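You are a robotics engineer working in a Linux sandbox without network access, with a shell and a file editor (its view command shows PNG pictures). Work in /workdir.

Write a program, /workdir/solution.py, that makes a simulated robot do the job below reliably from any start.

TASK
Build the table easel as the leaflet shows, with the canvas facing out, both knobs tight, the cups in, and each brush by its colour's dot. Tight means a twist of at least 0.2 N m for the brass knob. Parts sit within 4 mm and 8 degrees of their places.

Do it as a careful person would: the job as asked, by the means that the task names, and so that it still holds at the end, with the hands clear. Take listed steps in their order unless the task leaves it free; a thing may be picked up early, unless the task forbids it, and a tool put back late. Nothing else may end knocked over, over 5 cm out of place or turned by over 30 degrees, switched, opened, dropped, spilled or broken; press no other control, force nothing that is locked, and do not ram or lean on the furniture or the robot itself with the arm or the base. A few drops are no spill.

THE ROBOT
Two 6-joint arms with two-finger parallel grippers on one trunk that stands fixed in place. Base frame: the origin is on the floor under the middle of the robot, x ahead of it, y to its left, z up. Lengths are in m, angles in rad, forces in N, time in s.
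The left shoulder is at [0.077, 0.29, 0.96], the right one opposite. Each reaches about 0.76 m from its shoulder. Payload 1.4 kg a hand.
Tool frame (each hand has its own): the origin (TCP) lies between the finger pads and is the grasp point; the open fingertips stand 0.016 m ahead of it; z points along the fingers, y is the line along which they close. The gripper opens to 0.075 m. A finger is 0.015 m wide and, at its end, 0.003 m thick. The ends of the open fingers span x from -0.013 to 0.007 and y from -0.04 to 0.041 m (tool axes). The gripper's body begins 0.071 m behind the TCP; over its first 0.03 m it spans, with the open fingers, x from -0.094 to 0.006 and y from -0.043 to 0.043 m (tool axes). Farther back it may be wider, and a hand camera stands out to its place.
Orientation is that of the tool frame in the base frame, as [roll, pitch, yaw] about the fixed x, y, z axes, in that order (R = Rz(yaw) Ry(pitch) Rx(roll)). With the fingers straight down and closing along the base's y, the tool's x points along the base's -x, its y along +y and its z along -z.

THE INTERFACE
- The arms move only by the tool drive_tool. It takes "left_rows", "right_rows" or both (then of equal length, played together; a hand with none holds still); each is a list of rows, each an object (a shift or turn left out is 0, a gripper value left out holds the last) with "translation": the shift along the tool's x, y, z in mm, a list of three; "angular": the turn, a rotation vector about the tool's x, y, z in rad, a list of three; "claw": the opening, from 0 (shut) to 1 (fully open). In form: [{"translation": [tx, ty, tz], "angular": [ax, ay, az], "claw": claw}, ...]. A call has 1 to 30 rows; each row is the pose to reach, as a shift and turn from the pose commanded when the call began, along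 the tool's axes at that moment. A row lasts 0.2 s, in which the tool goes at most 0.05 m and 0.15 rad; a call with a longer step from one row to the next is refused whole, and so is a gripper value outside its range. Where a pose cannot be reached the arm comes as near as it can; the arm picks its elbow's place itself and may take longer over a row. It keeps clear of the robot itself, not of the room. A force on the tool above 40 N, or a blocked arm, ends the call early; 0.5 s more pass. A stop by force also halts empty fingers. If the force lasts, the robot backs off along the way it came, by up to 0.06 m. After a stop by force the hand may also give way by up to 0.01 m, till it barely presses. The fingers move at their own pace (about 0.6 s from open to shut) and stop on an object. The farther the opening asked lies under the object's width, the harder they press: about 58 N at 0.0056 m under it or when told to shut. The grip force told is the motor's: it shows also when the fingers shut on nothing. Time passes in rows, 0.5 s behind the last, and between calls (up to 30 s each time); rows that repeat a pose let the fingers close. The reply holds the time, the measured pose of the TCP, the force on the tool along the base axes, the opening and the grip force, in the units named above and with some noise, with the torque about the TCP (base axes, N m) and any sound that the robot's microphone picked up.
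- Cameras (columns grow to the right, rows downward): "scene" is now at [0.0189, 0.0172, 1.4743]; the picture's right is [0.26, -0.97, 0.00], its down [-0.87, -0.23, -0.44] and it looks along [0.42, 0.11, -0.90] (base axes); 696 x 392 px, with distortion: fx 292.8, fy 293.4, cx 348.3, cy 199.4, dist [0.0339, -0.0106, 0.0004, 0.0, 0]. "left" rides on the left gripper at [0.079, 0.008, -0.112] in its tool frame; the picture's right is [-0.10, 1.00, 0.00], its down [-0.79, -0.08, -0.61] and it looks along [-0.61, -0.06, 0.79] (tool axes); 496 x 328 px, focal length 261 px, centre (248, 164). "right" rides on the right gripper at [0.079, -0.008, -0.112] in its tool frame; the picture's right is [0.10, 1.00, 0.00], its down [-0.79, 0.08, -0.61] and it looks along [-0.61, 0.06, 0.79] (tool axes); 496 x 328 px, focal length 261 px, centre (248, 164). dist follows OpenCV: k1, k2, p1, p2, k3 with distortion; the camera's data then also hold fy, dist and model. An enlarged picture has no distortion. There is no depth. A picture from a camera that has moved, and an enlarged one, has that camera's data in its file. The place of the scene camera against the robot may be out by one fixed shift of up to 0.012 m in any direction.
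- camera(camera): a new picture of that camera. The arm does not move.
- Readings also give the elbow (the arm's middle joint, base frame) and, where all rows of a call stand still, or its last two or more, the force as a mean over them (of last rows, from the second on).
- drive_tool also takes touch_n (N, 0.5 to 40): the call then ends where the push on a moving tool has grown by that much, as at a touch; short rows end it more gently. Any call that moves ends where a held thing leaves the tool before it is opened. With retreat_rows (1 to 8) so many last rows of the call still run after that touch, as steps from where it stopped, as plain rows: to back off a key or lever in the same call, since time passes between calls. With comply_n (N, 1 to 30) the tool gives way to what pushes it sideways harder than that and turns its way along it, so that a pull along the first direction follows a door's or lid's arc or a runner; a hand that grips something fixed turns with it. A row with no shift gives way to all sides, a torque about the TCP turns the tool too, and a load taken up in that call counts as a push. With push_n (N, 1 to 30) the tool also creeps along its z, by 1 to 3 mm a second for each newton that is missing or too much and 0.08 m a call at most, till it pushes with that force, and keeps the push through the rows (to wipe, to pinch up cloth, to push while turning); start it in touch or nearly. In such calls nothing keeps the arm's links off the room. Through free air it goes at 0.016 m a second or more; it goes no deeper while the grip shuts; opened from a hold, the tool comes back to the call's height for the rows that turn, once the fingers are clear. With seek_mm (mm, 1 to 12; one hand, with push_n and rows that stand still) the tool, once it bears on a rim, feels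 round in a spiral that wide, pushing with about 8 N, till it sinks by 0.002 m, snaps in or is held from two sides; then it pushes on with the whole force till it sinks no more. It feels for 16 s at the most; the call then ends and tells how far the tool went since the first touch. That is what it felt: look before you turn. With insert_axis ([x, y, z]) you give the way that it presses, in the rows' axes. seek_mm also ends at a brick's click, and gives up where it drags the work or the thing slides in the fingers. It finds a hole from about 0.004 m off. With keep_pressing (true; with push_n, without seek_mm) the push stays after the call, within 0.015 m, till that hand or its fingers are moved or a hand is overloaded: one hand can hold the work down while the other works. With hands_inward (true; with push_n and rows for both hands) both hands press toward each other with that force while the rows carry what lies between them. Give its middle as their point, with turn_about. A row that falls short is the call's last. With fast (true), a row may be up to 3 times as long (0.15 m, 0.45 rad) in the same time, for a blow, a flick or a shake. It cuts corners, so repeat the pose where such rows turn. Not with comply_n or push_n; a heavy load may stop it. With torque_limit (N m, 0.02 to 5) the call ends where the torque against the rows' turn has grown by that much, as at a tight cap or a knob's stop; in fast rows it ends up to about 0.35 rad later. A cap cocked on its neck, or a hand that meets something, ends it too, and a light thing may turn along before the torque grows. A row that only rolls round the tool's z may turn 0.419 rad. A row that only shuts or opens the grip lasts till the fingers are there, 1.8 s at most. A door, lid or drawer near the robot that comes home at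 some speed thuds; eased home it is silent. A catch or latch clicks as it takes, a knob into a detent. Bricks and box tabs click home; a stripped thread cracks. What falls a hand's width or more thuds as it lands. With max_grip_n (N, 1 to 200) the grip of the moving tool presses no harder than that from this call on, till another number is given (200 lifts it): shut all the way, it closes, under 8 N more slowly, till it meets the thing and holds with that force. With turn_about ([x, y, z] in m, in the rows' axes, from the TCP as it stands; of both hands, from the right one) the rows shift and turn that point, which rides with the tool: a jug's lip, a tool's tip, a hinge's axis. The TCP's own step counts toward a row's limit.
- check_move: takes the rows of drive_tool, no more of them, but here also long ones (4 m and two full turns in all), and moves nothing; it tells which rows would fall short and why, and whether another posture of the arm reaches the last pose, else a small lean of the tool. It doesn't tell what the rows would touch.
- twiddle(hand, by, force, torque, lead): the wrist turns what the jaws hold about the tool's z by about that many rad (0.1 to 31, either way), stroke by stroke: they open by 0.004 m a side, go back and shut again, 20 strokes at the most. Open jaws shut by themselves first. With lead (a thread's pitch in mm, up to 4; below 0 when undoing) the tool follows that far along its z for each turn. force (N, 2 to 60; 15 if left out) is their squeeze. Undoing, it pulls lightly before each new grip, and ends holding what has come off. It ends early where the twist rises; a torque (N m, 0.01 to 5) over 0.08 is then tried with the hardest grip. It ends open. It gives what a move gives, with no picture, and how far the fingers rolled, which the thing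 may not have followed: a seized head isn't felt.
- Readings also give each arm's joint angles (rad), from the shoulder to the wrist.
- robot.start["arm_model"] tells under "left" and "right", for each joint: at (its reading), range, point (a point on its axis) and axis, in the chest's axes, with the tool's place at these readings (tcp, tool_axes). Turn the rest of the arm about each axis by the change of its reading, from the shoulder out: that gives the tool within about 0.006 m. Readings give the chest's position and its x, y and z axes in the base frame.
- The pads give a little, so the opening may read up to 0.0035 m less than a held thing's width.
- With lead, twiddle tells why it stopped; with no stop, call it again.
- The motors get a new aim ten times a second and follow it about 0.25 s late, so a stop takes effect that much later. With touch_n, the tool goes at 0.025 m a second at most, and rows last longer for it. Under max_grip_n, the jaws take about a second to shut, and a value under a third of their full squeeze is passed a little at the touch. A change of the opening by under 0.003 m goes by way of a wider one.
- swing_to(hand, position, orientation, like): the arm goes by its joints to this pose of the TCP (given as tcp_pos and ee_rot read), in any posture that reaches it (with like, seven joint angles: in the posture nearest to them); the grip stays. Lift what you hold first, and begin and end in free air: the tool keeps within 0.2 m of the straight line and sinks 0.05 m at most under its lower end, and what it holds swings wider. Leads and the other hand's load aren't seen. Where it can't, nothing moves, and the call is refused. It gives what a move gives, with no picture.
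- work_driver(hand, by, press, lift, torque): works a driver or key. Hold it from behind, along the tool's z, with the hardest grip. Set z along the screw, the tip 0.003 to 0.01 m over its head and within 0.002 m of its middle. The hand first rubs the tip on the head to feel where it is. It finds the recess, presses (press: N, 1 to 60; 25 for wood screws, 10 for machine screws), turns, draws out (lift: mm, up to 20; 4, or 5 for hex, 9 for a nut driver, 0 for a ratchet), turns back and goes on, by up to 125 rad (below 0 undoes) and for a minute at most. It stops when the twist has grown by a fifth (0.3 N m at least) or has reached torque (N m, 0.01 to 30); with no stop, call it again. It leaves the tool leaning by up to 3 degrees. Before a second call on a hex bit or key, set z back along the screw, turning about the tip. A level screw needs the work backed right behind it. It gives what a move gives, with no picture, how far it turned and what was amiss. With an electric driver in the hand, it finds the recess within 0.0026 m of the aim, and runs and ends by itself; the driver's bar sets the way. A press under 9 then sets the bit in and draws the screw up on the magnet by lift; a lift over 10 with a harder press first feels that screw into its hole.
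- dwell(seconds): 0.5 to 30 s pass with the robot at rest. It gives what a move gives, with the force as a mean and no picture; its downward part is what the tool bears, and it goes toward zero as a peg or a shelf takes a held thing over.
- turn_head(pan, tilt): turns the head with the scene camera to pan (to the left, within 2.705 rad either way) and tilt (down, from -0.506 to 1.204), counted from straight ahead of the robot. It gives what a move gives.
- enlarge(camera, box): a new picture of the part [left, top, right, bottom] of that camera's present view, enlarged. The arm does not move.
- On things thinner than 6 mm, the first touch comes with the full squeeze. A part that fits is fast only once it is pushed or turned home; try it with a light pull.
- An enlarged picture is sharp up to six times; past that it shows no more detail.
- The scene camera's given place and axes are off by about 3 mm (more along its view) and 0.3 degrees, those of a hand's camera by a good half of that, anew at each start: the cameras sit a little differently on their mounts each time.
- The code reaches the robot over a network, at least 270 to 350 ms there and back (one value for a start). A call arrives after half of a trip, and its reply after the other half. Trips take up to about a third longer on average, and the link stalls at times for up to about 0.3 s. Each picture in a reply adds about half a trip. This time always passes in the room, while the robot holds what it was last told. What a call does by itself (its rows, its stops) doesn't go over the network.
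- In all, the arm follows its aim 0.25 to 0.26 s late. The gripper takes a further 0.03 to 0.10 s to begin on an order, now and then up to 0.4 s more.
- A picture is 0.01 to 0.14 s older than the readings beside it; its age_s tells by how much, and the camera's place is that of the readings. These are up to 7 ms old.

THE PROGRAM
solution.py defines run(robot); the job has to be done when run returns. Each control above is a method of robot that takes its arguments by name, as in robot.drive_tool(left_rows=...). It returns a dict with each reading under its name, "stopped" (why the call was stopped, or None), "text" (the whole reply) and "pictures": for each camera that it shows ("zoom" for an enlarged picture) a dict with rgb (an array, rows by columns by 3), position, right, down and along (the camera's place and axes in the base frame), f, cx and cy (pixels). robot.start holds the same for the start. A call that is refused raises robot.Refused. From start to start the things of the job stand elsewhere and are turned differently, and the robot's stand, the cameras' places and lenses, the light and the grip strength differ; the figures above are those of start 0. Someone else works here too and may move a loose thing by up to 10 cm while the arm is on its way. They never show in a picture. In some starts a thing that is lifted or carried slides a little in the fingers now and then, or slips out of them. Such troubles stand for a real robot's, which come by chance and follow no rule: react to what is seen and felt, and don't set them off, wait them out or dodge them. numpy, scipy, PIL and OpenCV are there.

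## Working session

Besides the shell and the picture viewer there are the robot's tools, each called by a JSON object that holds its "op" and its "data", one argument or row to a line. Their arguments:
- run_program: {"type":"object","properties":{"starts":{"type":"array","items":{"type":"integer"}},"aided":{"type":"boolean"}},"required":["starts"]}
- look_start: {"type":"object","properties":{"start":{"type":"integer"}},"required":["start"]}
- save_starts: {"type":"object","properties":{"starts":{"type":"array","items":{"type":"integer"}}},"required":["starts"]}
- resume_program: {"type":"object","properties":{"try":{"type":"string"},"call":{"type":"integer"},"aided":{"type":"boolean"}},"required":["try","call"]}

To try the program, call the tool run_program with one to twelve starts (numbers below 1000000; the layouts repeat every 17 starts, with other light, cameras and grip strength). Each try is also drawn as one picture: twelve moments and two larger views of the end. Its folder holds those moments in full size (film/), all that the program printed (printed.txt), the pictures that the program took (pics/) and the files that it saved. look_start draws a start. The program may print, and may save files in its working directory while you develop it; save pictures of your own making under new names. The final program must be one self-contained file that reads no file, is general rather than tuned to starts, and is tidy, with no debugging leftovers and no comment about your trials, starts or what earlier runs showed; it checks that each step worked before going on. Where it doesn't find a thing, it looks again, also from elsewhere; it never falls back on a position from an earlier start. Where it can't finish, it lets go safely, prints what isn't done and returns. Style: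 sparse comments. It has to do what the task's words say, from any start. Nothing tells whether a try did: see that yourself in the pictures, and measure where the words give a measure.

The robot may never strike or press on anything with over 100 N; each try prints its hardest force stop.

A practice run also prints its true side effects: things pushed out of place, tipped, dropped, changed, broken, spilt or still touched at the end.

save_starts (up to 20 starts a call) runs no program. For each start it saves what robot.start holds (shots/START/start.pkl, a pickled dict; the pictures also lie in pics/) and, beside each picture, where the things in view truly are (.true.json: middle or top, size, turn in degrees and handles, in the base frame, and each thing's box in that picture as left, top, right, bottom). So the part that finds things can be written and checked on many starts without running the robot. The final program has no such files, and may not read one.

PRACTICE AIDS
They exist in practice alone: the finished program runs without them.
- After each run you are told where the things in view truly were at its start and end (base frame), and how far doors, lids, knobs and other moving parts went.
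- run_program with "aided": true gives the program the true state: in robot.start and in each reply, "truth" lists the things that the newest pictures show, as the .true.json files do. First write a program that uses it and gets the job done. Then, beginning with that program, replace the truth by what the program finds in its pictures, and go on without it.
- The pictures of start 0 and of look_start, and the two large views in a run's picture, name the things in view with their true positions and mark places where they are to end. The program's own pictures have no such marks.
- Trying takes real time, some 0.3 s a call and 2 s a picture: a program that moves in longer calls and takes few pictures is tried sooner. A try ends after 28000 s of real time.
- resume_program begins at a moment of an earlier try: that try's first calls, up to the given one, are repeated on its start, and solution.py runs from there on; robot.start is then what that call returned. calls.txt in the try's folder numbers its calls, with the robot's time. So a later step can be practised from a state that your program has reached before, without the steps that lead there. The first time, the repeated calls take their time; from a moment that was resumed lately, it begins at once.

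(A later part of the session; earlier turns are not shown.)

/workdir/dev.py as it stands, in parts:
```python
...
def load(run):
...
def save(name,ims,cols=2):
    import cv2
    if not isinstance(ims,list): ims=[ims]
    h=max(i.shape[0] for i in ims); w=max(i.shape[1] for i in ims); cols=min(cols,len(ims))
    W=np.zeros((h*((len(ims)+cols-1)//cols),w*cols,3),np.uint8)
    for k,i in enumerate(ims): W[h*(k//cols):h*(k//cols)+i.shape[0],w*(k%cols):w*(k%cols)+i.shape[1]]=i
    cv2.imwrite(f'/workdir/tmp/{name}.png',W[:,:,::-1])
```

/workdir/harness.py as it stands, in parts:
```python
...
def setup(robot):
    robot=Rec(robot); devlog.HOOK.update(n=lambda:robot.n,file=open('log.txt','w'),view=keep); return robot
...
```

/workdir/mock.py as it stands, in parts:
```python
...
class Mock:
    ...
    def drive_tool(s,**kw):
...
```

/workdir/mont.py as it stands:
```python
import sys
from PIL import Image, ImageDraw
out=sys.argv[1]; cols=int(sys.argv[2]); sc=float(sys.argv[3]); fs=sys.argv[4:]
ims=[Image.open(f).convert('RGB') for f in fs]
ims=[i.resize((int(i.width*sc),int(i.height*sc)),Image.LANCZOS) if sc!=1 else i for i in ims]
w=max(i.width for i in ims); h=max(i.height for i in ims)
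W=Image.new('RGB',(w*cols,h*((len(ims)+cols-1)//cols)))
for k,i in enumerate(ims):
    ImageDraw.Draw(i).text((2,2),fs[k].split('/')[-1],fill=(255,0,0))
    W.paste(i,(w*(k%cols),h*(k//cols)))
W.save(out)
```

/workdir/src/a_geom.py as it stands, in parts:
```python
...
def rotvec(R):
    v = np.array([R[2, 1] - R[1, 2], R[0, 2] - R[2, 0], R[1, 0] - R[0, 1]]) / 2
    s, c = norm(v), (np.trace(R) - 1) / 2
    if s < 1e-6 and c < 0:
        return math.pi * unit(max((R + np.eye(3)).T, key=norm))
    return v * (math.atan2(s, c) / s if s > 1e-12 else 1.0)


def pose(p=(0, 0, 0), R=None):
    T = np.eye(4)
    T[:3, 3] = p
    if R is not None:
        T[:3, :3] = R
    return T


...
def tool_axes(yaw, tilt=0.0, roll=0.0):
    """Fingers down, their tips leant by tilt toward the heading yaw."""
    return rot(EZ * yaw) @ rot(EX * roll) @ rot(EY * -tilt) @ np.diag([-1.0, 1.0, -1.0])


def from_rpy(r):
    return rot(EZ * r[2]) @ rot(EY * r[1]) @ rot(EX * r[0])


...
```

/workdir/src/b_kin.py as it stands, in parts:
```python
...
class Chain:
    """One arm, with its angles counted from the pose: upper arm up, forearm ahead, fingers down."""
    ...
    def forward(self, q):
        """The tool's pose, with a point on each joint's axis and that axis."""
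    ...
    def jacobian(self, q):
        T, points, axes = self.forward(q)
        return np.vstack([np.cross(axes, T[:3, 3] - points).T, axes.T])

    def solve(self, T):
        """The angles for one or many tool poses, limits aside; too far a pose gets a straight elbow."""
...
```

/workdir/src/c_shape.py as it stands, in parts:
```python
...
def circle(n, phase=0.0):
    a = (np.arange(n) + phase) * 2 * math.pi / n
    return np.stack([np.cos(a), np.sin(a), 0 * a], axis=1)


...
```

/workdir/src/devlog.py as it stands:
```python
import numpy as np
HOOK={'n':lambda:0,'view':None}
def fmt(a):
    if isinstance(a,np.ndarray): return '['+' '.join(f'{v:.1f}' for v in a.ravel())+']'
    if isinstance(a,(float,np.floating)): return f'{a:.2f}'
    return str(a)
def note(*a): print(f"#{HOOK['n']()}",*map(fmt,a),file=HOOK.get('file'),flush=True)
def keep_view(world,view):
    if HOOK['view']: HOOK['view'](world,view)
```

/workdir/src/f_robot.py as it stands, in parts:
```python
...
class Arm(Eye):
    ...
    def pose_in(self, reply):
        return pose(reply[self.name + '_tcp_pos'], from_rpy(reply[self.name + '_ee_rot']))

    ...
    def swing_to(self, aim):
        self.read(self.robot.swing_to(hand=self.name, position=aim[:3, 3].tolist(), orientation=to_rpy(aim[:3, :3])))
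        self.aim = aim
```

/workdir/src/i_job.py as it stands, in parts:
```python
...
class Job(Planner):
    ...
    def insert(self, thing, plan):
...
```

View /workdir/runs/010_start1/film.png

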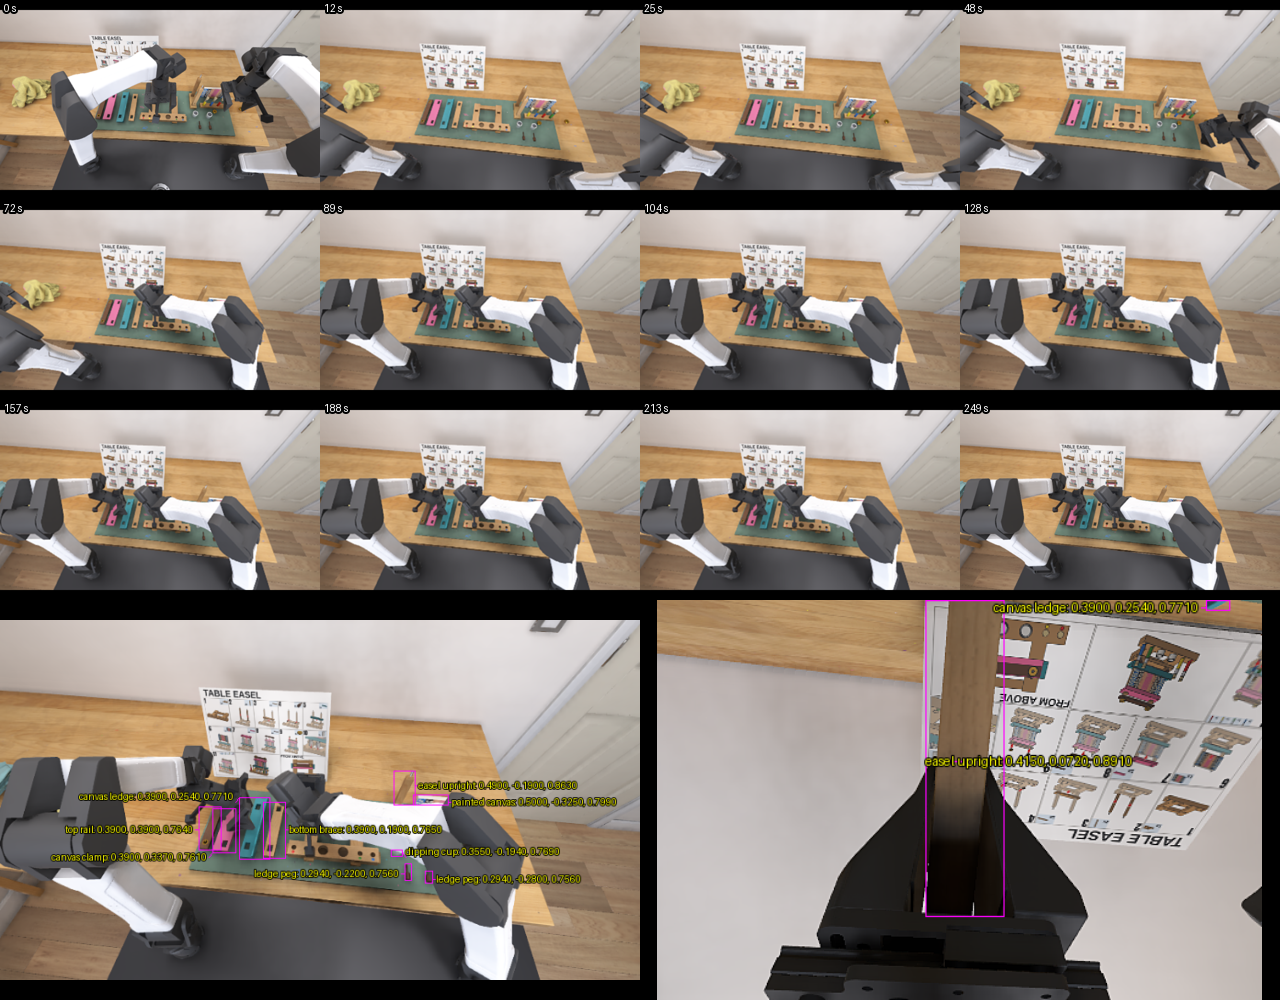

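```bash
cd /workdir && cat > jerr.py <<'E'
from harness import *
def track(run,hand):
    C=load(run); st=C[0][2]; ch=Chain(st['arm_model'][hand],np.array(st['chest position']))
    P=lambda r:pose(r[hand+'_tcp_pos'],from_rpy(r[hand+'_ee_rot'])); aim=P(st)
    for n,(nm,kw,r) in enumerate(C):
        if isinstance(r,str): continue
        if nm=='swing_to' and kw['hand']==hand: aim=pose(kw['position'],from_rpy(kw['orientation'])); yield n,nm,ch,[aim],P(r),r,kw
        if nm=='drive_tool' and hand+'_rows' in kw:
            A=[aim@pose(np.array(x['translation'])*MM,rot(x['angular'])) for x in kw[hand+'_rows']]; aim=A[-1]; yield n,nm,ch,A,P(r),r,kw
            if r['stopped']: aim=P(r)
if __name__=='__main__':
    run,hand=sys.argv[1:3]; a,b=map(int,sys.argv[3:5])
    for n,nm,ch,A,M,r,kw in track(run,hand):
        if a<=n<=b: print(n,len(A),'qerr',devlog.fmt((ch.solve(M)-ch.solve(A[-1]))*1000),'perr',devlog.fmt(gap(M,A[-1])*1000),'F',devlog.fmt(np.array(r.get(hand+'_mean force',r[hand+'_force']))),'T',np.array(r[hand+'_torque']),r['stopped'] or '')
E
python jerr.py 10_1 right 0 75; echo; python jerr.py 10_3 right 0 75; python jerr.py 10_1 left 0 75; python -c "
from dev import *
C=load('10_1'); print(C[53][2]['text']); print(C[69][2]['text'])"
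```

```text
2 1 qerr [0.1 0.6 0.6 0.8 -3.1 -3.4] perr [-0.4 0.1 -0.4 1.1 2.2 -4.2] F [1.0 0.3 1.3] T [ 0.02  0.03 -0.07] 
31 12 qerr [-8.4 1.2 -1.3 -3.8 8.7 6.7] perr [1.2 -0.4 0.1 7.5 -4.0 -0.4] F [2.3 -0.5 0.8] T [ 0.03  0.   -0.01] 
33 8 qerr [-0.5 -1.1 -4.1 3.4 -1.2 -0.7] perr [0.3 -0.5 1.2 -1.7 -0.9 -1.3] F [0.3 0.5 0.6] T [-0.02  0.05 -0.02] 
35 16 qerr [1.0 -1.1 2.6 1.4 3.7 -1.8] perr [0.4 1.3 -0.5 4.4 -2.1 0.6] F [-1.5 3.8 -3.3] T [-0.07 -0.02  0.05] 
36 28 qerr [-5.6 17.9 -11.3 -12.1 -0.2 5.4] perr [4.6 -0.0 0.2 -2.1 -4.7 -2.9] F [-2.0 -0.2 1.9] T [-0.06  0.12 -0.01] 
38 2 qerr [1.3 6.1 -6.5 9.7 -4.2 -3.3] perr [0.1 -0.0 -1.3 -3.4 7.2 -3.9] F [-5.6 -1.3 1.9] T [-0.04  0.1  -0.06] 
40 5 qerr [3.2 0.1 0.5 6.5 -5.7 -2.4] perr [-1.3 -0.2 -1.1 -3.8 5.1 -2.8] F [-2.0 -0.3 0.4] T [-0.04  0.05  0.  ] 
41 2 qerr [4.3 3.2 -1.6 5.7 -6.7 -3.1] perr [-0.9 0.3 -1.4 -3.8 5.1 -2.8] F [-2.0 0.5 0.4] T [0.02 0.04 0.  ] 
42 2 qerr [4.6 3.4 -1.2 -1.0 -9.1 -2.6] perr [0.0 0.4 -0.4 -3.0 -1.0 -4.3] F [-0.7 -0.2 1.0] T [ 0.03  0.01 -0.03] 
43 6 qerr [-0.8 3.5 5.9 2.6 1.0 -0.1] perr [-2.2 -1.1 -3.9 -4.3 11.2 -0.0] F [0.2 0.1 -1.8] T [ 0.02 -0.06  0.  ] 
45 14 qerr [-1.6 -3.2 7.6 -1.5 6.8 2.5] perr [-0.9 -1.1 -1.4 -1.8 5.8 4.3] F [-3.2 -6.3 -0.3] T [-0.04  0.08  0.07] 
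51 10 qerr [-2.8 0.4 3.7 4.2 6.1 1.2] perr [-0.5 -1.7 -2.4 -5.4 8.3 2.0] F [0.7 -0.3 -1.1] T [-0.01  0.01 -0.01] 
52 10 qerr [-2.0 4.1 -6.4 9.9 3.3 0.0] perr [0.4 -0.4 -1.1 -4.9 6.2 0.3] F [-0.6 0.3 -0.5] T [-0.04  0.   -0.02] 
53 10 qerr [-2.7 2.0 8.0 6.4 2.9 1.1] perr [-1.1 -3.5 -4.7 -13.4 10.9 -0.2] F [0.5 -0.3 -1.0] T [ 0.03 -0.02 -0.02] 
57 10 qerr [-0.4 -1.0 12.6 3.8 4.2 -1.3] perr [-2.5 -2.9 -4.7 -10.0 11.2 1.8] F [-0.2 -1.0 -0.8] T [ 0.   -0.03 -0.01] 
58 10 qerr [0.5 3.4 6.0 -0.6 0.2 0.8] perr [-1.2 -1.2 -3.7 -7.9 5.0 1.1] F [0.4 -0.7 -1.0] T [0.   0.01 0.  ] 
59 10 qerr [0.9 2.3 2.6 5.9 1.1 -5.0] perr [-1.5 -0.9 -2.8 -4.3 6.7 -0.9] F [0.8 1.0 0.8] T [-0.03 -0.01 -0.02] 
63 10 qerr [1.4 -0.0 10.0 3.2 5.7 -0.7] perr [-2.8 -1.5 -4.3 -8.1 10.8 4.8] F [0.9 1.6 -1.8] T [ 0.03 -0.02  0.  ] 
64 10 qerr [2.1 -0.2 1.6 3.5 3.1 3.6] perr [-1.6 0.1 -1.1 -5.9 4.6 6.1] F [2.6 3.3 0.0] T [-0.08  0.12  0.07] 
65 10 qerr [-0.4 3.6 3.1 8.2 5.6 -3.6] perr [-1.7 -1.3 -4.2 -7.0 11.7 1.5] F [0.2 1.1 -0.9] T [-0.02  0.01  0.01] 
69 14 qerr [-0.2 -11.7 -2.9 10.3 -1.3 0.8] perr [-0.0 -0.6 5.6 2.3 -3.2 -0.7] F [-0.6 -0.8 1.3] T [-0.05  0.09  0.06] 
70 28 qerr [-1.6 -1.1 -9.9 -1.8 -2.4 1.1] perr [2.5 1.6 4.4 8.6 -8.6 -2.7] F [0.0 1.8 1.2] T [-0.02  0.09  0.02] 
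71 2 qerr [-0.5 8.6 12.1 -0.4 -1.0 -0.2] perr [-1.8 -3.3 -8.4 -17.2 10.7 -1.3] F [0.5 -1.0 -2.3] T [ 0.02 -0.09 -0.02] 
72 10 qerr [-0.1 4.1 7.0 1.4 1.7 -2.1] perr [-1.4 -1.7 -4.8 -7.9 8.0 -0.0] F [-0.7 -1.8 -1.2] T [0.02 0.   0.02] 
73 10 qerr [1.1 1.8 6.4 5.9 3.4 -2.0] perr [-2.3 -1.5 -4.1 -8.7 10.0 2.4] F [-0.2 -0.1 -0.5] T [ 0.01 -0.03  0.02] 
74 10 qerr [-1.3 1.3 9.5 4.1 6.1 -0.3] perr [-1.9 -2.5 -4.9 -9.6 12.1 2.7] F [-1.2 -2.4 -0.9] T [-0.05 -0.02 -0.02] 

2 1 qerr [0.0 3.3 0.5 3.2 2.5 2.2] perr [0.0 0.7 -1.3 6.9 1.9 3.0] F [1.2 -2.7 2.1] T [0.   0.1  0.03] 
31 12 qerr [-0.3 7.4 -2.8 -3.0 1.8 -1.3] perr [1.5 0.6 -0.7 1.6 2.0 -1.4] F [1.5 -0.6 1.5] T [0.03 0.01 0.03] 
33 8 qerr [4.4 -4.0 -0.2 1.8 -7.8 -5.9] perr [-0.3 0.0 0.9 -5.8 -0.5 -3.5] F [1.3 0.7 0.6] T [-0.04  0.04 -0.04] 
35 16 qerr [3.2 -0.3 3.0 -0.7 1.7 -0.9] perr [1.0 1.0 -0.8 2.6 -0.6 3.2] F [-2.2 3.1 -3.2] T [-0.06 -0.07  0.12] 
36 29 qerr [-4.8 -1.1 -4.4 0.9 4.0 -4.2] perr [1.8 -0.2 1.7 8.1 -2.6 -3.4] F [3.0 2.9 0.0] T [-0.02  0.09 -0.06] 
38 2 qerr [1.9 -0.8 7.1 -7.9 1.5 -1.6] perr [-1.2 0.5 -1.0 3.0 -1.0 2.4] F [-2.4 -0.9 0.8] T [-0.01  0.02 -0.02] 
40 1 qerr [4.4 0.8 5.0 -6.8 -1.4 -5.6] perr [-1.2 1.4 -0.9 4.9 -1.3 0.7] F [-1.4 -1.0 0.1] T [-0.03 -0.04 -0.01] 
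42 5 qerr [2.9 -3.4 7.7 -4.8 -7.3 -7.4] perr [-1.6 -0.4 -0.2 3.6 -2.6 -6.7] F [-2.9 -0.9 1.9] T [-0.02  0.04 -0.04] 
43 2 qerr [2.4 -0.6 8.5 -8.0 -4.9 -6.3] perr [-1.5 -0.3 -1.2 3.5 -1.6 -4.7] F [-0.7 -0.4 0.2] T [ 0.    0.02 -0.01] 
44 2 qerr [1.0 -0.9 6.1 -3.7 3.8 -1.8] perr [-1.4 0.4 -1.3 2.5 2.3 3.4] F [-0.9 -0.2 -0.6] T [ 0.02 -0.02  0.02] 
45 6 qerr [-0.2 4.8 0.8 13.2 0.7 -0.2] perr [-2.1 -1.2 -4.5 -9.1 16.3 0.3] F [0.7 0.6 -2.2] T [-0.01 -0.06  0.01] 
47 16 qerr [0.0 -3.0 4.0 9.0 7.2 0.5] perr [-1.7 -0.9 -1.4 -6.2 9.6 5.5] F [-4.5 -10.0 -0.9] T [ 0.02 -0.01  0.07] 
53 10 qerr [-2.1 3.4 5.4 4.0 4.9 -1.0] perr [-0.5 -1.7 -4.7 -7.6 10.1 0.8] F [-1.4 -2.0 -2.1] T [ 0.   -0.02 -0.03] 
54 10 qerr [-0.9 1.9 7.5 3.5 4.0 -2.5] perr [-1.2 -1.5 -4.5 -6.8 9.7 0.6] F [0.5 0.6 0.2] T [-0.01 -0.02  0.  ] 
55 10 qerr [1.1 1.5 10.5 -3.0 2.4 3.0] perr [-1.6 -0.7 -4.5 -9.1 6.4 4.4] F [-0.8 0.4 -0.4] T [-0.03 -0.01  0.  ] 
59 10 qerr [1.1 4.1 -3.0 10.7 0.1 -2.6] perr [-1.2 -0.6 -2.5 -7.4 6.7 -0.3] F [0.2 1.3 -0.1] T [ 0.    0.02 -0.05] 
60 10 qerr [0.2 2.7 5.5 0.8 2.9 0.8] perr [-1.1 -0.7 -3.9 -6.8 6.8 2.6] F [0.6 0.6 0.1] T [-0.02 -0.01  0.01] 
61 10 qerr [-0.0 5.2 1.5 4.4 4.4 -0.5] perr [-1.0 -0.4 -4.3 -6.9 8.9 2.8] F [0.4 1.8 0.7] T [-0.01  0.01 -0.01] 
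65 10 qerr [0.4 4.7 3.8 1.6 3.1 1.0] perr [-1.1 -0.5 -4.5 -8.0 7.6 3.1] F [1.2 2.4 0.4] T [-0.07  0.05 -0.02] 
66 10 qerr [2.2 5.0 2.2 2.4 -2.9 -2.0] perr [-1.3 -0.2 -3.7 -7.4 3.7 -0.9] F [0.4 0.9 -0.2] T [ 0.   -0.03  0.05] 
67 10 qerr [1.5 6.1 -3.0 7.6 -0.7 -1.7] perr [-1.1 -0.2 -3.2 -7.6 5.6 0.1] F [0.8 1.3 0.1] T [-0.06  0.04  0.04] 
71 14 qerr [0.8 -8.8 0.3 5.2 -8.7 0.8] perr [-0.1 -1.4 4.9 -1.4 -7.0 -4.9] F [-0.9 -0.8 0.7] T [ 0.01  0.12 -0.03] 
72 28 qerr [1.4 -2.4 -7.9 8.9 -9.6 2.4] perr [0.2 -0.7 3.9 -4.8 -6.5 -4.1] F [1.2 2.8 0.9] T [-0.11  0.13  0.  ] 
73 2 qerr [0.7 8.5 5.1 -3.9 -6.8 3.8] perr [-0.1 -1.3 -5.7 -14.0 1.4 -2.1] F [0.9 0.3 -1.6] T [ 0.03 -0.03 -0.02] 
74 10 qerr [0.5 5.3 4.0 0.9 1.7 1.1] perr [-1.0 -0.5 -4.7 -8.6 6.7 2.2] F [-5.0 -7.9 -2.1] T [ 0.11 -0.03 -0.01] 
75 10 qerr [0.9 7.5 -8.5 16.0 2.3 -1.0] perr [-1.3 -0.3 -3.2 -10.6 9.8 2.0] F [-3.4 -4.8 -0.8] T [ 0.    0.   -0.02] 
1 1 qerr [0.7 4.4 -3.6 -1.8 2.0 0.9] perr [0.2 1.5 -0.1 1.6 0.9 2.2] F [1.5 1.3 1.0] T [-0.01  0.04  0.06] 
26 12 qerr [8.4 6.2 -6.2 0.0 -6.6 -6.8] perr [1.6 0.7 0.5 -5.5 -0.0 0.8] F [2.0 2.2 1.9] T [ 0.   -0.03 -0.04] 
28 8 qerr [-4.4 1.9 -8.0 0.2 3.2 8.7] perr [2.0 0.3 1.7 3.1 -2.4 4.3] F [-1.5 -0.7 -1.2] T [ 0.03 -0.02 -0.01] 
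30 16 qerr [-2.2 4.9 -1.3 -1.9 -1.9 -3.5] perr [1.3 0.5 -1.0 -1.9 0.3 -6.2] F [-1.7 -5.1 -3.9] T [ 0.04  0.04 -0.05] 
46 22 qerr [4.4 3.0 -4.7 4.8 1.5 -4.8] perr [0.7 1.7 0.0 1.8 -0.2 1.2] F [-0.1 0.2 0.9] T [ 0.04  0.04 -0.04] 
time_s: 89.1
left_tcp_pos: [0.372, 0.2459, 0.8648]
left_ee_rot: [-2.965, 0.785, 2.026]
left_force: [-0.1, -0.3, 1.0]
left_torque: [0.03, 0.07, -0.02]
left_gripper_width: 0.075
left_finger_force: 0.0
left_joint angles: [-0.115, 0.232, 0.0, 2.128, 0.686, 0.773, -1.264]
left_elbow: [0.14, 0.309, 1.217]
right_tcp_pos: [0.4242, 0.0647, 0.9085]
right_ee_rot: [3.082, 1.019, 3.067]
right_force: [0.5, -0.3, -1.0]
right_torque: [0.03, -0.02, -0.02]
right_gripper_width: 0.019
right_finger_force: 60.6
right_joint angles: [0.977, 0.545, 0.0, 1.665, 0.197, 2.36, 0.702]
right_elbow: [0.148, -0.17, 1.1859]
right joints allow a turn about the tool's z of: [1.222, -2.793]
chest position: [-0.0001, 0.0001, 0.96]
chest axes: [[1.0, 0.0, 0.0], [0.0, 1.0, 0.0], [0.0, 0.0, 1.0]]
head pan, tilt: [0.098, 1.0]
time_s: 115.2
left_tcp_pos: [0.3717, 0.2457, 0.8645]
left_ee_rot: [-2.963, 0.785, 2.026]
left_force: [-0.4, 0.4, -0.3]
left_torque: [0.02, 0.04, 0.02]
left_gripper_width: 0.075
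left_finger_force: 0.0
left_joint angles: [-0.115, 0.234, 0.0, 2.128, 0.686, 0.773, -1.265]
left_elbow: [0.1409, 0.3089, 1.217]
right_tcp_pos: [0.4256, 0.0703, 0.9073]
right_ee_rot: [3.039, 1.028, 3.035]
right_force: [-0.6, -0.8, 1.3]
right_torque: [-0.05, 0.09, 0.06]
right_gripper_width: 0.019
right_finger_force: 60.1
right_joint angles: [0.979, 0.552, 0.0, 1.67, 0.159, 2.354, 0.7]
right_elbow: [0.148, -0.1681, 1.1849]
right joints allow a turn about the tool's z of: [1.222, -2.793]
chest position: [-0.0001, 0.0001, 0.96]
chest axes: [[1.0, 0.0, 0.0], [0.0, 1.0, 0.0], [0.0, 0.0, 1.0]]
head pan, tilt: [0.098, 1.0]
```

```bash
cd /workdir && ls runs/010_start1/ov | tr '\n' ' '; python mont.py tmp/a.png 3 1 runs/010_start1/ov/{0037r,0039r,0044r,0047l,0050l,0068l}.png
```

```text
0009s.png 0010s.png 0011s.png 0012s.png 0013s.png 0014s.png 0015s.png 0016s.png 0017s.png 0018s.png 0019s.png 0020s.png 0021s.png 0022s.png 0023s.png 0024s.png 0025s.png 0027l.png 0029l.png 0032r.png 0034r.png 0037r.png 0039r.png 0044r.png 0047l.png 0048r.png 0049s.png 0050l.png 0054r.png 0055s.png 0056l.png 0060r.png 0061s.png 0062l.png 0066r.png 0067s.png 0068l.png 0075r.png 0076s.png 0077l.png 0081r.png 0082s.png 0083l.png 0087r.png 0088s.png 0089l.png 0096r.png 0097s.png 0098l.png 0102r.png 0103s.png 0104l.png 0108r.png 0109s.png 0110l.png 0117r.png 0118s.png 0119l.png 0123r.png 0124s.png 0125l.png 0129r.png 0130s.png 0131l.png 
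```

View /workdir/tmp/a.png

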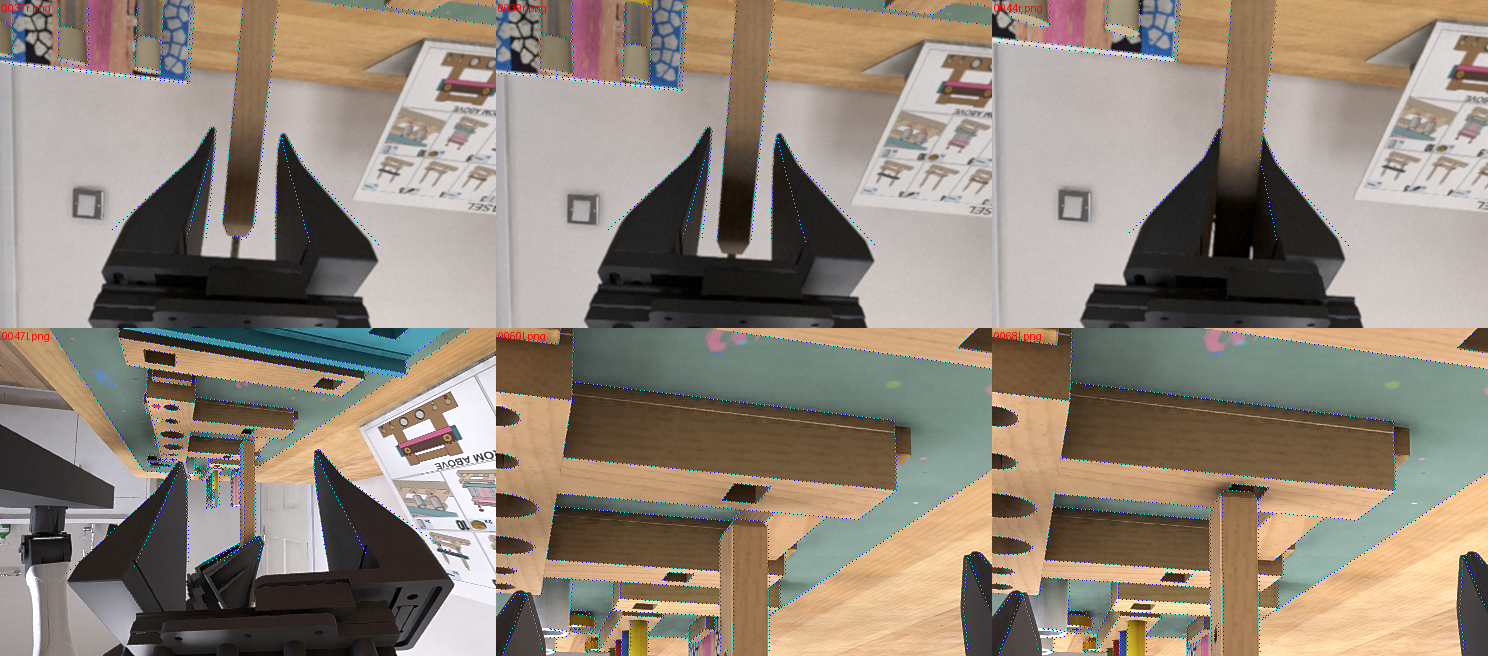

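```bash
cd /workdir && cat > stiff.py <<'E'
from jerr import *
import matplotlib; matplotlib.use('Agg'); import matplotlib.pyplot as plt
fig,ax=plt.subplots(2,3,figsize=(15,9))
for run in sys.argv[1:]:
  for hand in('left','right'):
    E=[];TT=[]
    for n,nm,ch,A,M,r,kw in track(run,hand):
        if any(k in kw for k in('push_n','comply_n')): break
        if r['stopped']: continue
        q=ch.solve(M); E.append(q-ch.solve(A[-1])); TT.append(ch.jacobian(q).T@np.r_[r.get(hand+'_mean force',r[hand+'_force']),r[hand+'_torque']])
    if not E: continue
    E=np.array(E);TT=np.array(TT)
    for i in range(6): ax.flat[i].plot(E[:,i]*1000,TT[:,i],'.',label=run+hand[0]); ax.flat[i].grid(True)
ax.flat[0].legend(); plt.tight_layout(); plt.savefig('tmp/a.png',dpi=80)
E
python stiff.py 8 10_1 10_3 2>&1 | tail -3; python jerr.py 8 left 0 200 | tail -32 | cut -c1-170;  python jerr.py 8 right 0 200 | tail -22 | cut -c1-170
```

```text
    import matplotlib; matplotlib.use('Agg'); import matplotlib.pyplot as plt
    ^^^^^^^^^^^^^^^^^
ModuleNotFoundError: No module named 'matplotlib'
1 1 qerr [-2.4 3.2 -1.3 -0.2 1.7 -1.1] perr [0.5 0.4 -0.5 -0.9 2.4 -2.9] F [-0.3 0.4 -2.0] T [ 0.08 -0.05 -0.07] 
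26 7 qerr [0.2 -3.1 -0.1 -0.1 1.4 -0.7] perr [0.5 0.2 1.0 0.3 -3.5 0.3] F [-0.4 0.6 1.1] T [ 0.01  0.04 -0.01] 
27 7 qerr [1.3 -2.4 -3.7 7.8 0.3 1.3] perr [-0.1 0.4 1.2 0.2 1.4 2.5] F [2.2 -0.4 1.0] T [-0.01  0.    0.03] 
28 7 qerr [-0.3 -3.6 -2.6 6.6 -0.2 -4.4] perr [-0.3 0.2 1.4 2.1 0.6 -4.3] F [-0.1 0.5 0.7] T [ 0.02  0.04 -0.01] 
29 7 qerr [-2.0 -4.2 0.7 4.1 5.2 5.6] perr [-0.6 0.3 0.9 1.9 -1.6 5.2] F [-0.2 0.5 1.0] T [0.01 0.03 0.05] 
30 7 qerr [-1.8 -1.9 -3.6 5.2 2.9 4.2] perr [0.3 -0.4 1.3 0.2 -1.5 3.1] F [0.2 -0.4 1.5] T [-0.02  0.06  0.04] 
31 4 qerr [-2.8 -3.9 0.1 1.2 4.1 1.5] perr [0.1 -0.3 1.1 1.8 -3.8 0.4] F [-0.3 -0.1 1.6] T [0.   0.   0.03] 
32 4 qerr [-0.8 -7.3 -4.2 8.6 3.3 -0.3] perr [0.8 0.0 2.7 1.8 -3.8 0.4] F [-0.1 -0.6 1.4] T [-0.02  0.02  0.02] 
33 4 qerr [-0.3 -5.4 -2.7 8.2 2.7 -1.8] perr [0.2 0.4 1.7 3.2 -0.7 -0.7] F [-0.2 -0.8 1.1] T [0.   0.01 0.  ] 
34 4 qerr [3.6 -9.2 -0.0 6.3 1.0 -5.9] perr [0.6 1.4 2.3 2.6 -2.8 -1.2] F [-0.1 -0.5 1.9] T [-0.01  0.03  0.01] 
35 4 qerr [2.6 -9.8 5.9 1.1 1.4 -5.0] perr [-0.6 1.6 1.6 2.6 -2.8 -1.2] F [-1.1 0.3 1.9] T [ 0.   -0.01 -0.03] 
36 4 qerr [2.2 -6.1 4.4 -0.9 1.6 -4.6] perr [-0.2 1.3 1.0 2.6 -2.8 -1.2] F [0.2 0.1 1.2] T [-0.01 -0.03  0.  ] 
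37 4 qerr [1.2 -4.7 4.3 -1.6 2.9 -3.6] perr [-0.3 1.2 0.7 3.4 -2.7 -0.7] F [-0.1 -0.0 1.2] T [ 0.03  0.02 -0.01] 
38 4 qerr [0.7 -19.2 0.2 15.7 2.7 -3.5] perr [0.4 0.7 4.6 2.7 -3.8 -1.2] F [-1.7 0.6 6.3] T [-0.08  0.03  0.02] 
39 4 qerr [0.3 -38.9 -1.6 36.9 2.0 -4.9] perr [0.4 0.5 9.3 2.7 -3.8 -3.2] F [-6.0 1.5 13.7] T [-0.11  0.03  0.01] 
40 4 qerr [1.3 -59.8 -0.2 54.3 2.3 -4.6] perr [0.4 0.9 14.0 2.0 -5.8 -1.6] F [-7.8 1.7 21.8] T [-0.1   0.03  0.08] 
41 4 qerr [-0.6 -80.0 -1.3 75.7 7.2 -5.4] perr [0.5 1.1 18.8 6.5 -7.4 -2.2] F [-11.2 2.5 27.5] T [-0.08  0.14  0.07] 
42 4 qerr [-6.0 -92.2 -0.7 94.0 17.1 -4.4] perr [-1.0 1.6 21.2 16.8 -4.4 -2.4] F [-13.7 3.1 33.0] T [-0.14  0.05  0.06] 
43 4 qerr [-5.9 -92.3 -0.5 93.7 16.6 -5.4] perr [-1.0 1.6 21.2 16.8 -4.4 -3.4] F [-13.9 2.9 32.8] T [-0.12  0.07  0.1 ] 
44 4 qerr [-5.4 -57.8 -0.4 53.1 15.7 -7.2] perr [0.4 1.1 13.8 14.6 -9.7 -4.9] F [-8.5 1.9 20.9] T [-0.07  0.05  0.02] 
45 4 qerr [-4.6 -18.1 2.8 10.0 15.3 -7.9] perr [0.5 1.3 4.4 14.6 -9.7 -4.9] F [-3.1 -0.7 6.7] T [ 0.03 -0.01  0.03] 
46 4 qerr [-4.8 6.7 8.9 -9.6 10.5 -5.3] perr [-2.8 1.6 -2.9 13.5 2.3 -4.9] F [0.8 -0.9 -2.8] T [ 0.08 -0.02 -0.02] 
47 4 qerr [3.4 -1.2 13.3 -13.5 2.0 -6.3] perr [-1.8 2.5 -1.7 4.2 -1.6 -1.2] F [-0.7 -0.3 -1.6] T [ 0.03 -0.04  0.06] 
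```

```bash
cd /workdir && cat > plot.py <<'E'
import cv2,numpy as np
COL=[(0,0,255),(255,0,0),(0,150,0),(0,150,255),(200,0,200),(150,150,0),(0,0,0)]
def panel(series,w=480,h=330,line=False,title=''):
    im=np.full((h,w,3),255,np.uint8); A=np.vstack([np.c_[x,y] for x,y in series]); lo,hi=A.min(0),A.max(0); pad=(hi-lo)*.05+1e-9; lo=lo-pad; hi=hi+pad
    f=lambda x,y:(int(40+(x-lo[0])/(hi[0]-lo[0])*(w-45)),int(h-20-(y-lo[1])/(hi[1]-lo[1])*(h-25)))
    for k in(0,1):
        s=10**np.floor(np.log10((hi[k]-lo[k])/2.5)); s*=1 if (hi[k]-lo[k])/s<8 else 2 if (hi[k]-lo[k])/s<16 else 5
        for v in np.arange(np.ceil(lo[k]/s)*s,hi[k],s):
            a,b=(f(v,lo[1]),f(v,hi[1])) if k==0 else (f(lo[0],v),f(hi[0],v)); cv2.line(im,a,b,(215,215,215)); cv2.putText(im,f'{round(v,6):g}',(a[0]-10,h-5) if k==0 else (2,a[1]),0,.38,(0,0,0))
    for k,(x,y) in enumerate(series):
        P=[f(*p) for p in zip(x,y)]
        for p in P: cv2.circle(im,p,2,COL[k%7],-1)
        if line: cv2.polylines(im,[np.array(P)],False,COL[k%7])
    cv2.putText(im,title,(50,15),0,.5,(0,0,0)); return im
def show(ps,cols=3,name='a'):
    while len(ps)%cols: ps.append(ps[0]*0)
    cv2.imwrite(f'/workdir/tmp/{name}.png',np.vstack([np.hstack(ps[i:i+cols]) for i in range(0,len(ps),cols)]))
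E
cat > stiff.py <<'E'
from jerr import *
from plot import *
S=[]
for run in sys.argv[1:]:
  for hand in('left','right'):
    E=[];TT=[]
    for n,nm,ch,A,M,r,kw in track(run,hand):
        if any(k in kw for k in('push_n','comply_n')): break
        if r['stopped']: continue
        q=ch.solve(M); E.append(q-ch.solve(A[-1])); TT.append(ch.jacobian(q).T@np.r_[r.get(hand+'_mean force',r[hand+'_force']),r[hand+'_torque']])
    if E: S.append((np.array(E),np.array(TT)))
show([panel([(E[:,i]*1000,T[:,i]) for E,T in S],title=str(i)) for i in range(6)])
E
python stiff.py 8 10_1 10_3 2>&1 | tail -3
```

```text
(no output)
```

View /workdir/tmp/a.png

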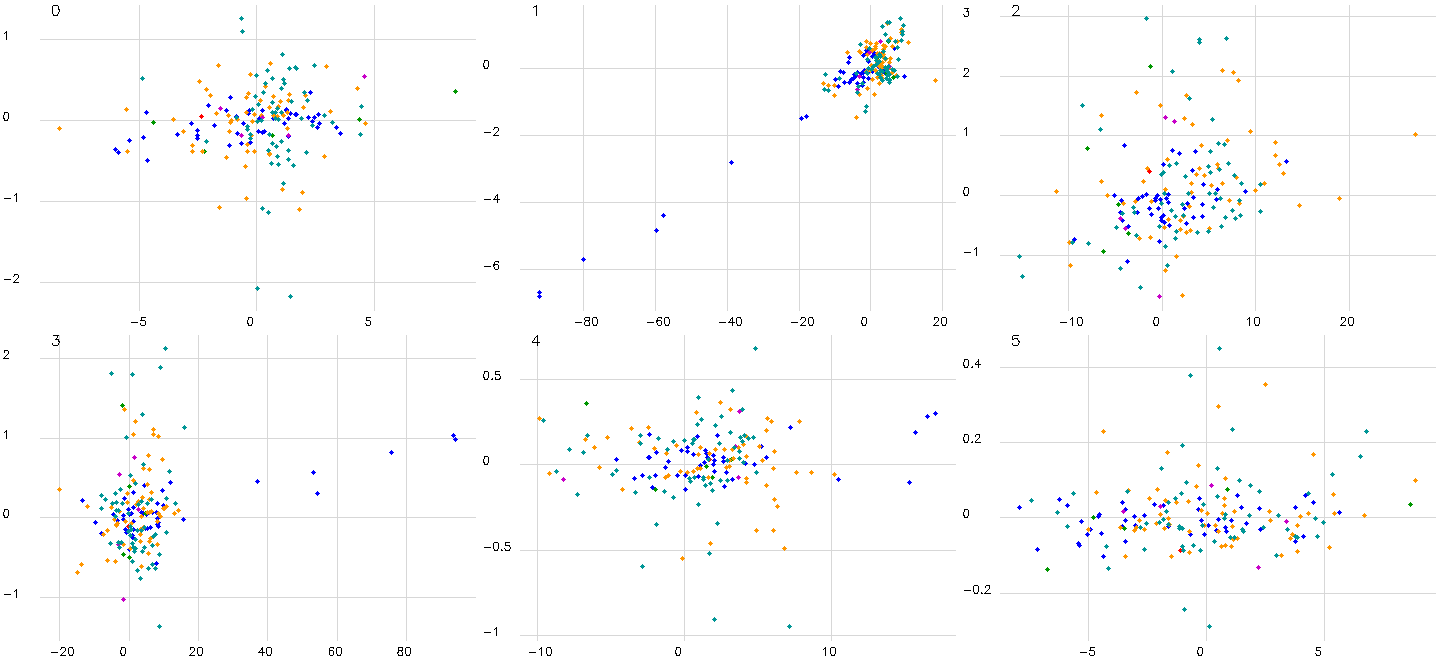

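```bash
cd /workdir
python - <<'E'
from dev import *
C=load('10_1')
for n in (39,44,50,56,62,68,77,131):
    for t in C[n][2].get('truth',[]):
        if 'upright' in t['name'] and t['centre'][0]<.46: print(n,t)
E
tail -12 runs/010_start1/log.txt | cut -c1-200; python jerr.py 10_1 right 125 140
```

```text
39 {'name': 'easel upright', 'centre': [0.42, -0.19, 0.863], 'size': [0.02, 0.014, 0.228], 'yaw': -90.0, 'tilt': 0, 'foot_top_z': [0.749, 0.977]}
44 {'name': 'easel upright', 'centre': [0.418, -0.191, 0.893], 'size': [0.02, 0.014, 0.228], 'yaw': -90.0, 'tilt': 1, 'foot_top_z': [0.779, 1.008]}
50 {'name': 'easel upright', 'centre': [0.42, 0.066, 0.903], 'size': [0.02, 0.014, 0.228], 'yaw': -89.0, 'tilt': 1, 'foot_top_z': [0.788, 1.017]}
56 {'name': 'easel upright', 'centre': [0.417, 0.067, 0.892], 'size': [0.02, 0.014, 0.228], 'yaw': -88.0, 'tilt': 1, 'foot_top_z': [0.778, 1.007]}
62 {'name': 'easel upright', 'centre': [0.416, 0.072, 0.895], 'size': [0.02, 0.014, 0.228], 'yaw': -88.0, 'tilt': 1, 'foot_top_z': [0.781, 1.009]}
68 {'name': 'easel upright', 'centre': [0.416, 0.073, 0.894], 'size': [0.02, 0.014, 0.228], 'yaw': -88.0, 'tilt': 1, 'foot_top_z': [0.78, 1.008]}
77 {'name': 'easel upright', 'centre': [0.416, 0.072, 0.894], 'size': [0.02, 0.014, 0.228], 'yaw': -88.0, 'tilt': 1, 'foot_top_z': [0.779, 1.008]}
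131 {'name': 'easel upright', 'centre': [0.416, 0.073, 0.896], 'size': [0.02, 0.014, 0.228], 'yaw': -88.0, 'tilt': 1, 'foot_top_z': [0.781, 1.01]}
#133 not in
#134 CRASH Traceback (most recent call last):
  File "/workdir/harness.py", line 57, in drive
    if k<=last: job.fit_part(kind,seats())
                ~~~~~~~~~~~~^^^^^^^^^^^^^^
  File "/workdir/src/i_job.py", line 221, in fit_part
    self.insert(thing, plan)
    ~~~~~~~~~~~^^^^^^^^^^^^^
  File "/workdir/src/i_job.py", line 187, in insert
    raise Setback('the %s does not go in' % thing.kind)
f_robot.Setback: the upright does not go in

126 10 qerr [-1.7 2.5 3.1 9.0 4.0 -1.8] perr [-1.1 -2.1 -3.7 -8.9 10.6 0.1] F [0.2 0.4 -1.0] T [ 0.02 -0.01  0.01] 
127 10 qerr [0.9 2.9 -5.9 13.2 0.9 -2.9] perr [-0.9 -0.2 -1.0 -5.7 6.3 0.0] F [-0.8 -0.3 0.5] T [ 0.01  0.   -0.02] 
128 10 qerr [-0.4 -1.2 8.1 7.0 6.1 -1.7] perr [-2.2 -2.1 -3.6 -7.7 11.5 2.8] F [-2.5 -5.2 -1.2] T [ 0.07 -0.02  0.  ] 
132 14 qerr [-1.2 -10.1 2.3 -4.3 0.6 8.9] perr [0.8 -0.2 4.6 2.7 -6.6 3.8] F [0.0 0.1 1.3] T [-0.11  0.1   0.03] 
133 28 qerr [1.4 -4.0 2.2 -14.9 -6.1 4.0] perr [1.2 1.4 3.4 8.0 -13.0 -0.8] F [1.6 2.3 3.0] T [-0.09  0.18  0.08] 
134 2 qerr [1.3 4.7 27.1 -20.0 -2.0 5.4] perr [-2.6 -3.4 -9.4 -15.2 5.3 2.8] F [-0.1 -0.3 -2.8] T [-0.01 -0.08 -0.03] 
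```

```bash
cd /workdir && python - <<'E'
from jerr import *
f=devlog.fmt
for run,h,a,b in (('8','right',30,40),('10_1','right',38,43),('10_3','right',38,45)):
    last=None
    for n,nm,ch,A,M,r,kw in track(run,h):
        qc=ch.solve(A[-1]); qm=ch.solve(M); qr=(np.array(r[h+'_joint angles'])[ch.USED]-ch.ZERO)*ch.sign
        if last is not None and a<=n<=b: print(n,'dcmd',f((qc-last[0])*1e3),'dik',f((qm-last[1])*1e3),'dread',f((qr-last[2])*1e3),'ik-read',f((qm-qr)*1e3),r[h+'_ee_rot'])
        last=qc,qm,qr
E
```

```text
30 dcmd [1.3 -6.5 -2.7 -2.0 0.8 -0.1] dik [1.6 -4.2 -7.0 -0.9 -1.6 -1.5] dread [2.0 -4.0 -7.0 0.0 -2.0 0.0] ik-read [0.8 -0.3 1.1 -1.5 -0.4 -0.5] [-3.136, 0.511, -3.032]
31 dcmd [-0.5 63.8 56.4 -110.2 -1.5 -3.0] dik [-1.4 61.9 60.2 -114.2 -0.2 -5.7] dread [-2.0 61.0 61.0 -114.0 0.0 -5.0] ik-read [1.3 0.6 0.3 -1.7 -0.6 -1.2] [3.14, 0.504, -3.042]
32 dcmd [0.0 58.3 35.1 -93.5 -0.0 -0.0] dik [1.9 54.9 30.8 -86.1 -0.8 -1.8] dread [4.0 55.0 31.0 -87.0 -2.0 -4.0] ik-read [-0.7 0.5 0.1 -0.8 0.6 1.0] [3.14, 0.504, -3.042]
33 dcmd [0.0 65.9 28.6 -94.5 0.0 0.0] dik [0.6 67.8 30.2 -94.9 -0.6 -1.6] dread [0.0 68.0 30.0 -93.0 0.0 -1.0] ik-read [-0.2 0.3 0.2 -2.7 0.0 0.5] [3.138, 0.501, -3.044]
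34 dcmd [-0.0 72.9 21.7 -94.6 0.0 0.0] dik [3.8 69.1 24.3 -96.6 -1.8 -4.0] dread [3.0 69.0 24.0 -99.0 -2.0 -2.0] ik-read [0.7 0.5 0.6 -0.2 0.3 -1.6] [3.139, 0.503, -3.044]
35 dcmd [0.0 38.9 8.2 -47.0 0.0 0.0] dik [-0.9 38.3 14.1 -52.2 0.4 0.9] dread [-1.0 39.0 14.0 -52.0 0.0 0.0] ik-read [0.7 -0.3 0.7 -0.4 0.7 -0.7] [3.139, 0.503, -3.044]
36 dcmd [0.0 20.0 3.4 -23.4 0.0 0.0] dik [-0.5 23.7 1.8 -25.4 0.2 0.4] dread [1.0 23.0 2.0 -25.0 0.0 0.0] ik-read [-0.7 0.4 0.5 -0.8 0.9 -0.3] [3.139, 0.503, -3.044]
37 dcmd [0.0 20.3 2.9 -23.3 0.0 0.0] dik [-1.0 21.7 2.9 -23.9 1.3 1.0] dread [-1.0 22.0 2.0 -24.0 0.0 0.0] ik-read [-0.7 0.1 1.4 -0.8 2.2 0.7] [3.138, 0.503, -3.044]
38 dcmd [0.0 20.7 2.5 -23.1 -0.0 -0.0] dik [-0.5 6.2 -1.6 -5.8 -0.3 0.1] dread [0.0 5.0 0.0 -7.0 0.0 0.0] ik-read [-1.2 1.3 -0.2 0.4 1.9 0.9] [3.139, 0.504, -3.044]
39 dcmd [0.0 21.0 2.0 -23.0 0.0 0.0] dik [-0.4 1.3 0.1 -1.7 -0.7 -1.5] dread [-2.0 2.0 2.0 -2.0 0.0 0.0] ik-read [0.4 0.6 -2.1 0.7 1.2 -0.6] [3.139, 0.504, -3.046]
40 dcmd [0.0 21.3 1.5 -22.8 0.0 0.0] dik [1.0 0.4 2.9 -5.4 0.3 0.4] dread [2.0 2.0 0.0 -4.0 0.0 0.0] ik-read [-0.6 -1.0 0.8 -0.7 1.6 -0.2] [3.14, 0.506, -3.044]
38 dcmd [-32.2 73.4 -23.5 -69.5 31.0 14.9] dik [-25.4 61.5 -18.7 -47.7 27.1 6.2] dread [-24.0 62.0 -17.0 -47.0 23.0 5.0] ik-read [-1.1 0.2 -2.0 1.0 1.6 0.5] [3.068, 1.012, 3.023]
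40 dcmd [-32.3 106.8 -46.1 -65.7 26.5 18.0] dik [-30.4 100.7 -39.1 -68.9 25.0 18.9] dread [-30.0 100.0 -40.0 -70.0 24.0 20.0] ik-read [-1.6 1.0 -1.1 2.1 2.5 -0.6] [3.068, 1.012, 3.023]
41 dcmd [-4.2 10.1 -11.4 0.4 3.5 2.6] dik [-3.1 13.2 -13.5 -0.4 2.5 1.9] dread [-5.0 14.0 -14.0 2.0 4.0 1.0] ik-read [0.3 0.2 -0.7 -0.3 1.1 0.3] [3.068, 1.012, 3.023]
42 dcmd [0.0 0.0 0.0 0.0 0.0 0.0] dik [0.4 0.1 0.4 -6.7 -2.5 0.4] dread [2.0 0.0 0.0 -7.0 0.0 0.0] ik-read [-1.3 0.3 -0.2 0.1 -1.4 0.7] [3.065, 1.018, 3.019]
43 dcmd [3.8 -111.6 -67.9 182.1 -8.0 -0.6] dik [-1.6 -111.4 -60.8 185.7 2.1 1.9] dread [-2.0 -110.0 -61.0 187.0 1.0 2.0] ik-read [-0.9 -1.1 -0.1 -1.3 -0.3 0.6] [3.079, 1.006, 3.032]
38 dcmd [-27.5 77.1 -52.7 -31.9 -0.6 22.9] dik [-20.7 77.4 -41.1 -40.7 -3.1 25.4] dread [-21.0 78.0 -44.0 -38.0 -3.0 24.0] ik-read [-0.1 0.3 0.3 -0.1 0.9 1.6] [-3.011, 1.089, -3.012]
40 dcmd [-4.7 1.1 -2.2 4.2 -0.6 -0.3] dik [-2.2 2.7 -4.4 5.3 -3.5 -4.3] dread [-3.0 2.0 -1.0 1.0 -2.0 -1.0] ik-read [0.7 1.0 -3.0 4.3 -0.6 -1.7] [-3.012, 1.087, -3.02]
42 dcmd [-30.4 85.2 -51.4 -41.7 26.8 17.9] dik [-31.9 80.9 -48.7 -39.8 20.9 16.1] dread [-33.0 80.0 -49.0 -38.0 23.0 15.0] ik-read [1.8 2.0 -2.7 2.5 -2.8 -0.5] [-3.01, 1.087, -3.025]
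43 dcmd [-5.6 10.7 -9.3 -3.0 4.7 3.3] dik [-6.1 13.5 -8.5 -6.2 7.1 4.4] dread [-4.0 14.0 -9.0 -5.0 5.0 4.0] ik-read [-0.3 1.4 -2.3 1.3 -0.7 -0.1] [-3.01, 1.086, -3.023]
44 dcmd [0.0 0.0 0.0 0.0 0.0 0.0] dik [-1.3 -0.3 -2.4 4.3 8.7 4.5] dread [-1.0 0.0 -5.0 7.0 9.0 5.0] ik-read [-0.6 1.2 0.4 -1.3 -1.0 -0.6] [-3.009, 1.082, -3.014]
45 dcmd [1.7 -95.1 -52.2 149.1 5.9 -2.6] dik [0.4 -89.4 -57.5 166.0 2.8 -1.0] dread [0.0 -89.0 -54.0 160.0 3.0 -2.0] ik-read [-0.2 0.8 -3.1 4.7 -1.2 0.4] [-2.998, 1.064, -3.002]
```

```bash
cd /workdir && cat > solution.py <<'E'
import sys; sys.path.insert(0,'/workdir')
from harness import *
def run(robot):
    robot=setup(robot); job=Job(robot); out=[]
    for arm,P in zip(job.arms,(pose([.45,.25,.9],tool_axes(0,.3)),pose([.52,-.1,1.05],tool_axes(0,1.0)))):
        arm.swing_to(P); q0=arm.chain.solve(P); ch=arm.chain; L=[]
        for a in [*range(0,24,2),*range(24,-10,-2),*range(-10,11,2)]:
            r=robot.drive_tool(**{arm.name+'_rows':[(lambda M:{'translation':(M[:3,3]/MM).tolist(),'angular':rotvec(M[:3,:3]).tolist()})(inv(arm.aim)@ch.forward(q0+a*MM)[0])]}); arm.aim=ch.forward(q0+a*MM)[0]
            L.append([a,*(((np.array(r[arm.name+'_joint angles'])[ch.USED]-ch.ZERO)*ch.sign-q0)/MM),*((ch.solve(arm.pose_in(r))-q0)/MM)])
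        out.append(L)
    np.save('loops.npy',np.array(out))
E
```

```text
(no output)
```

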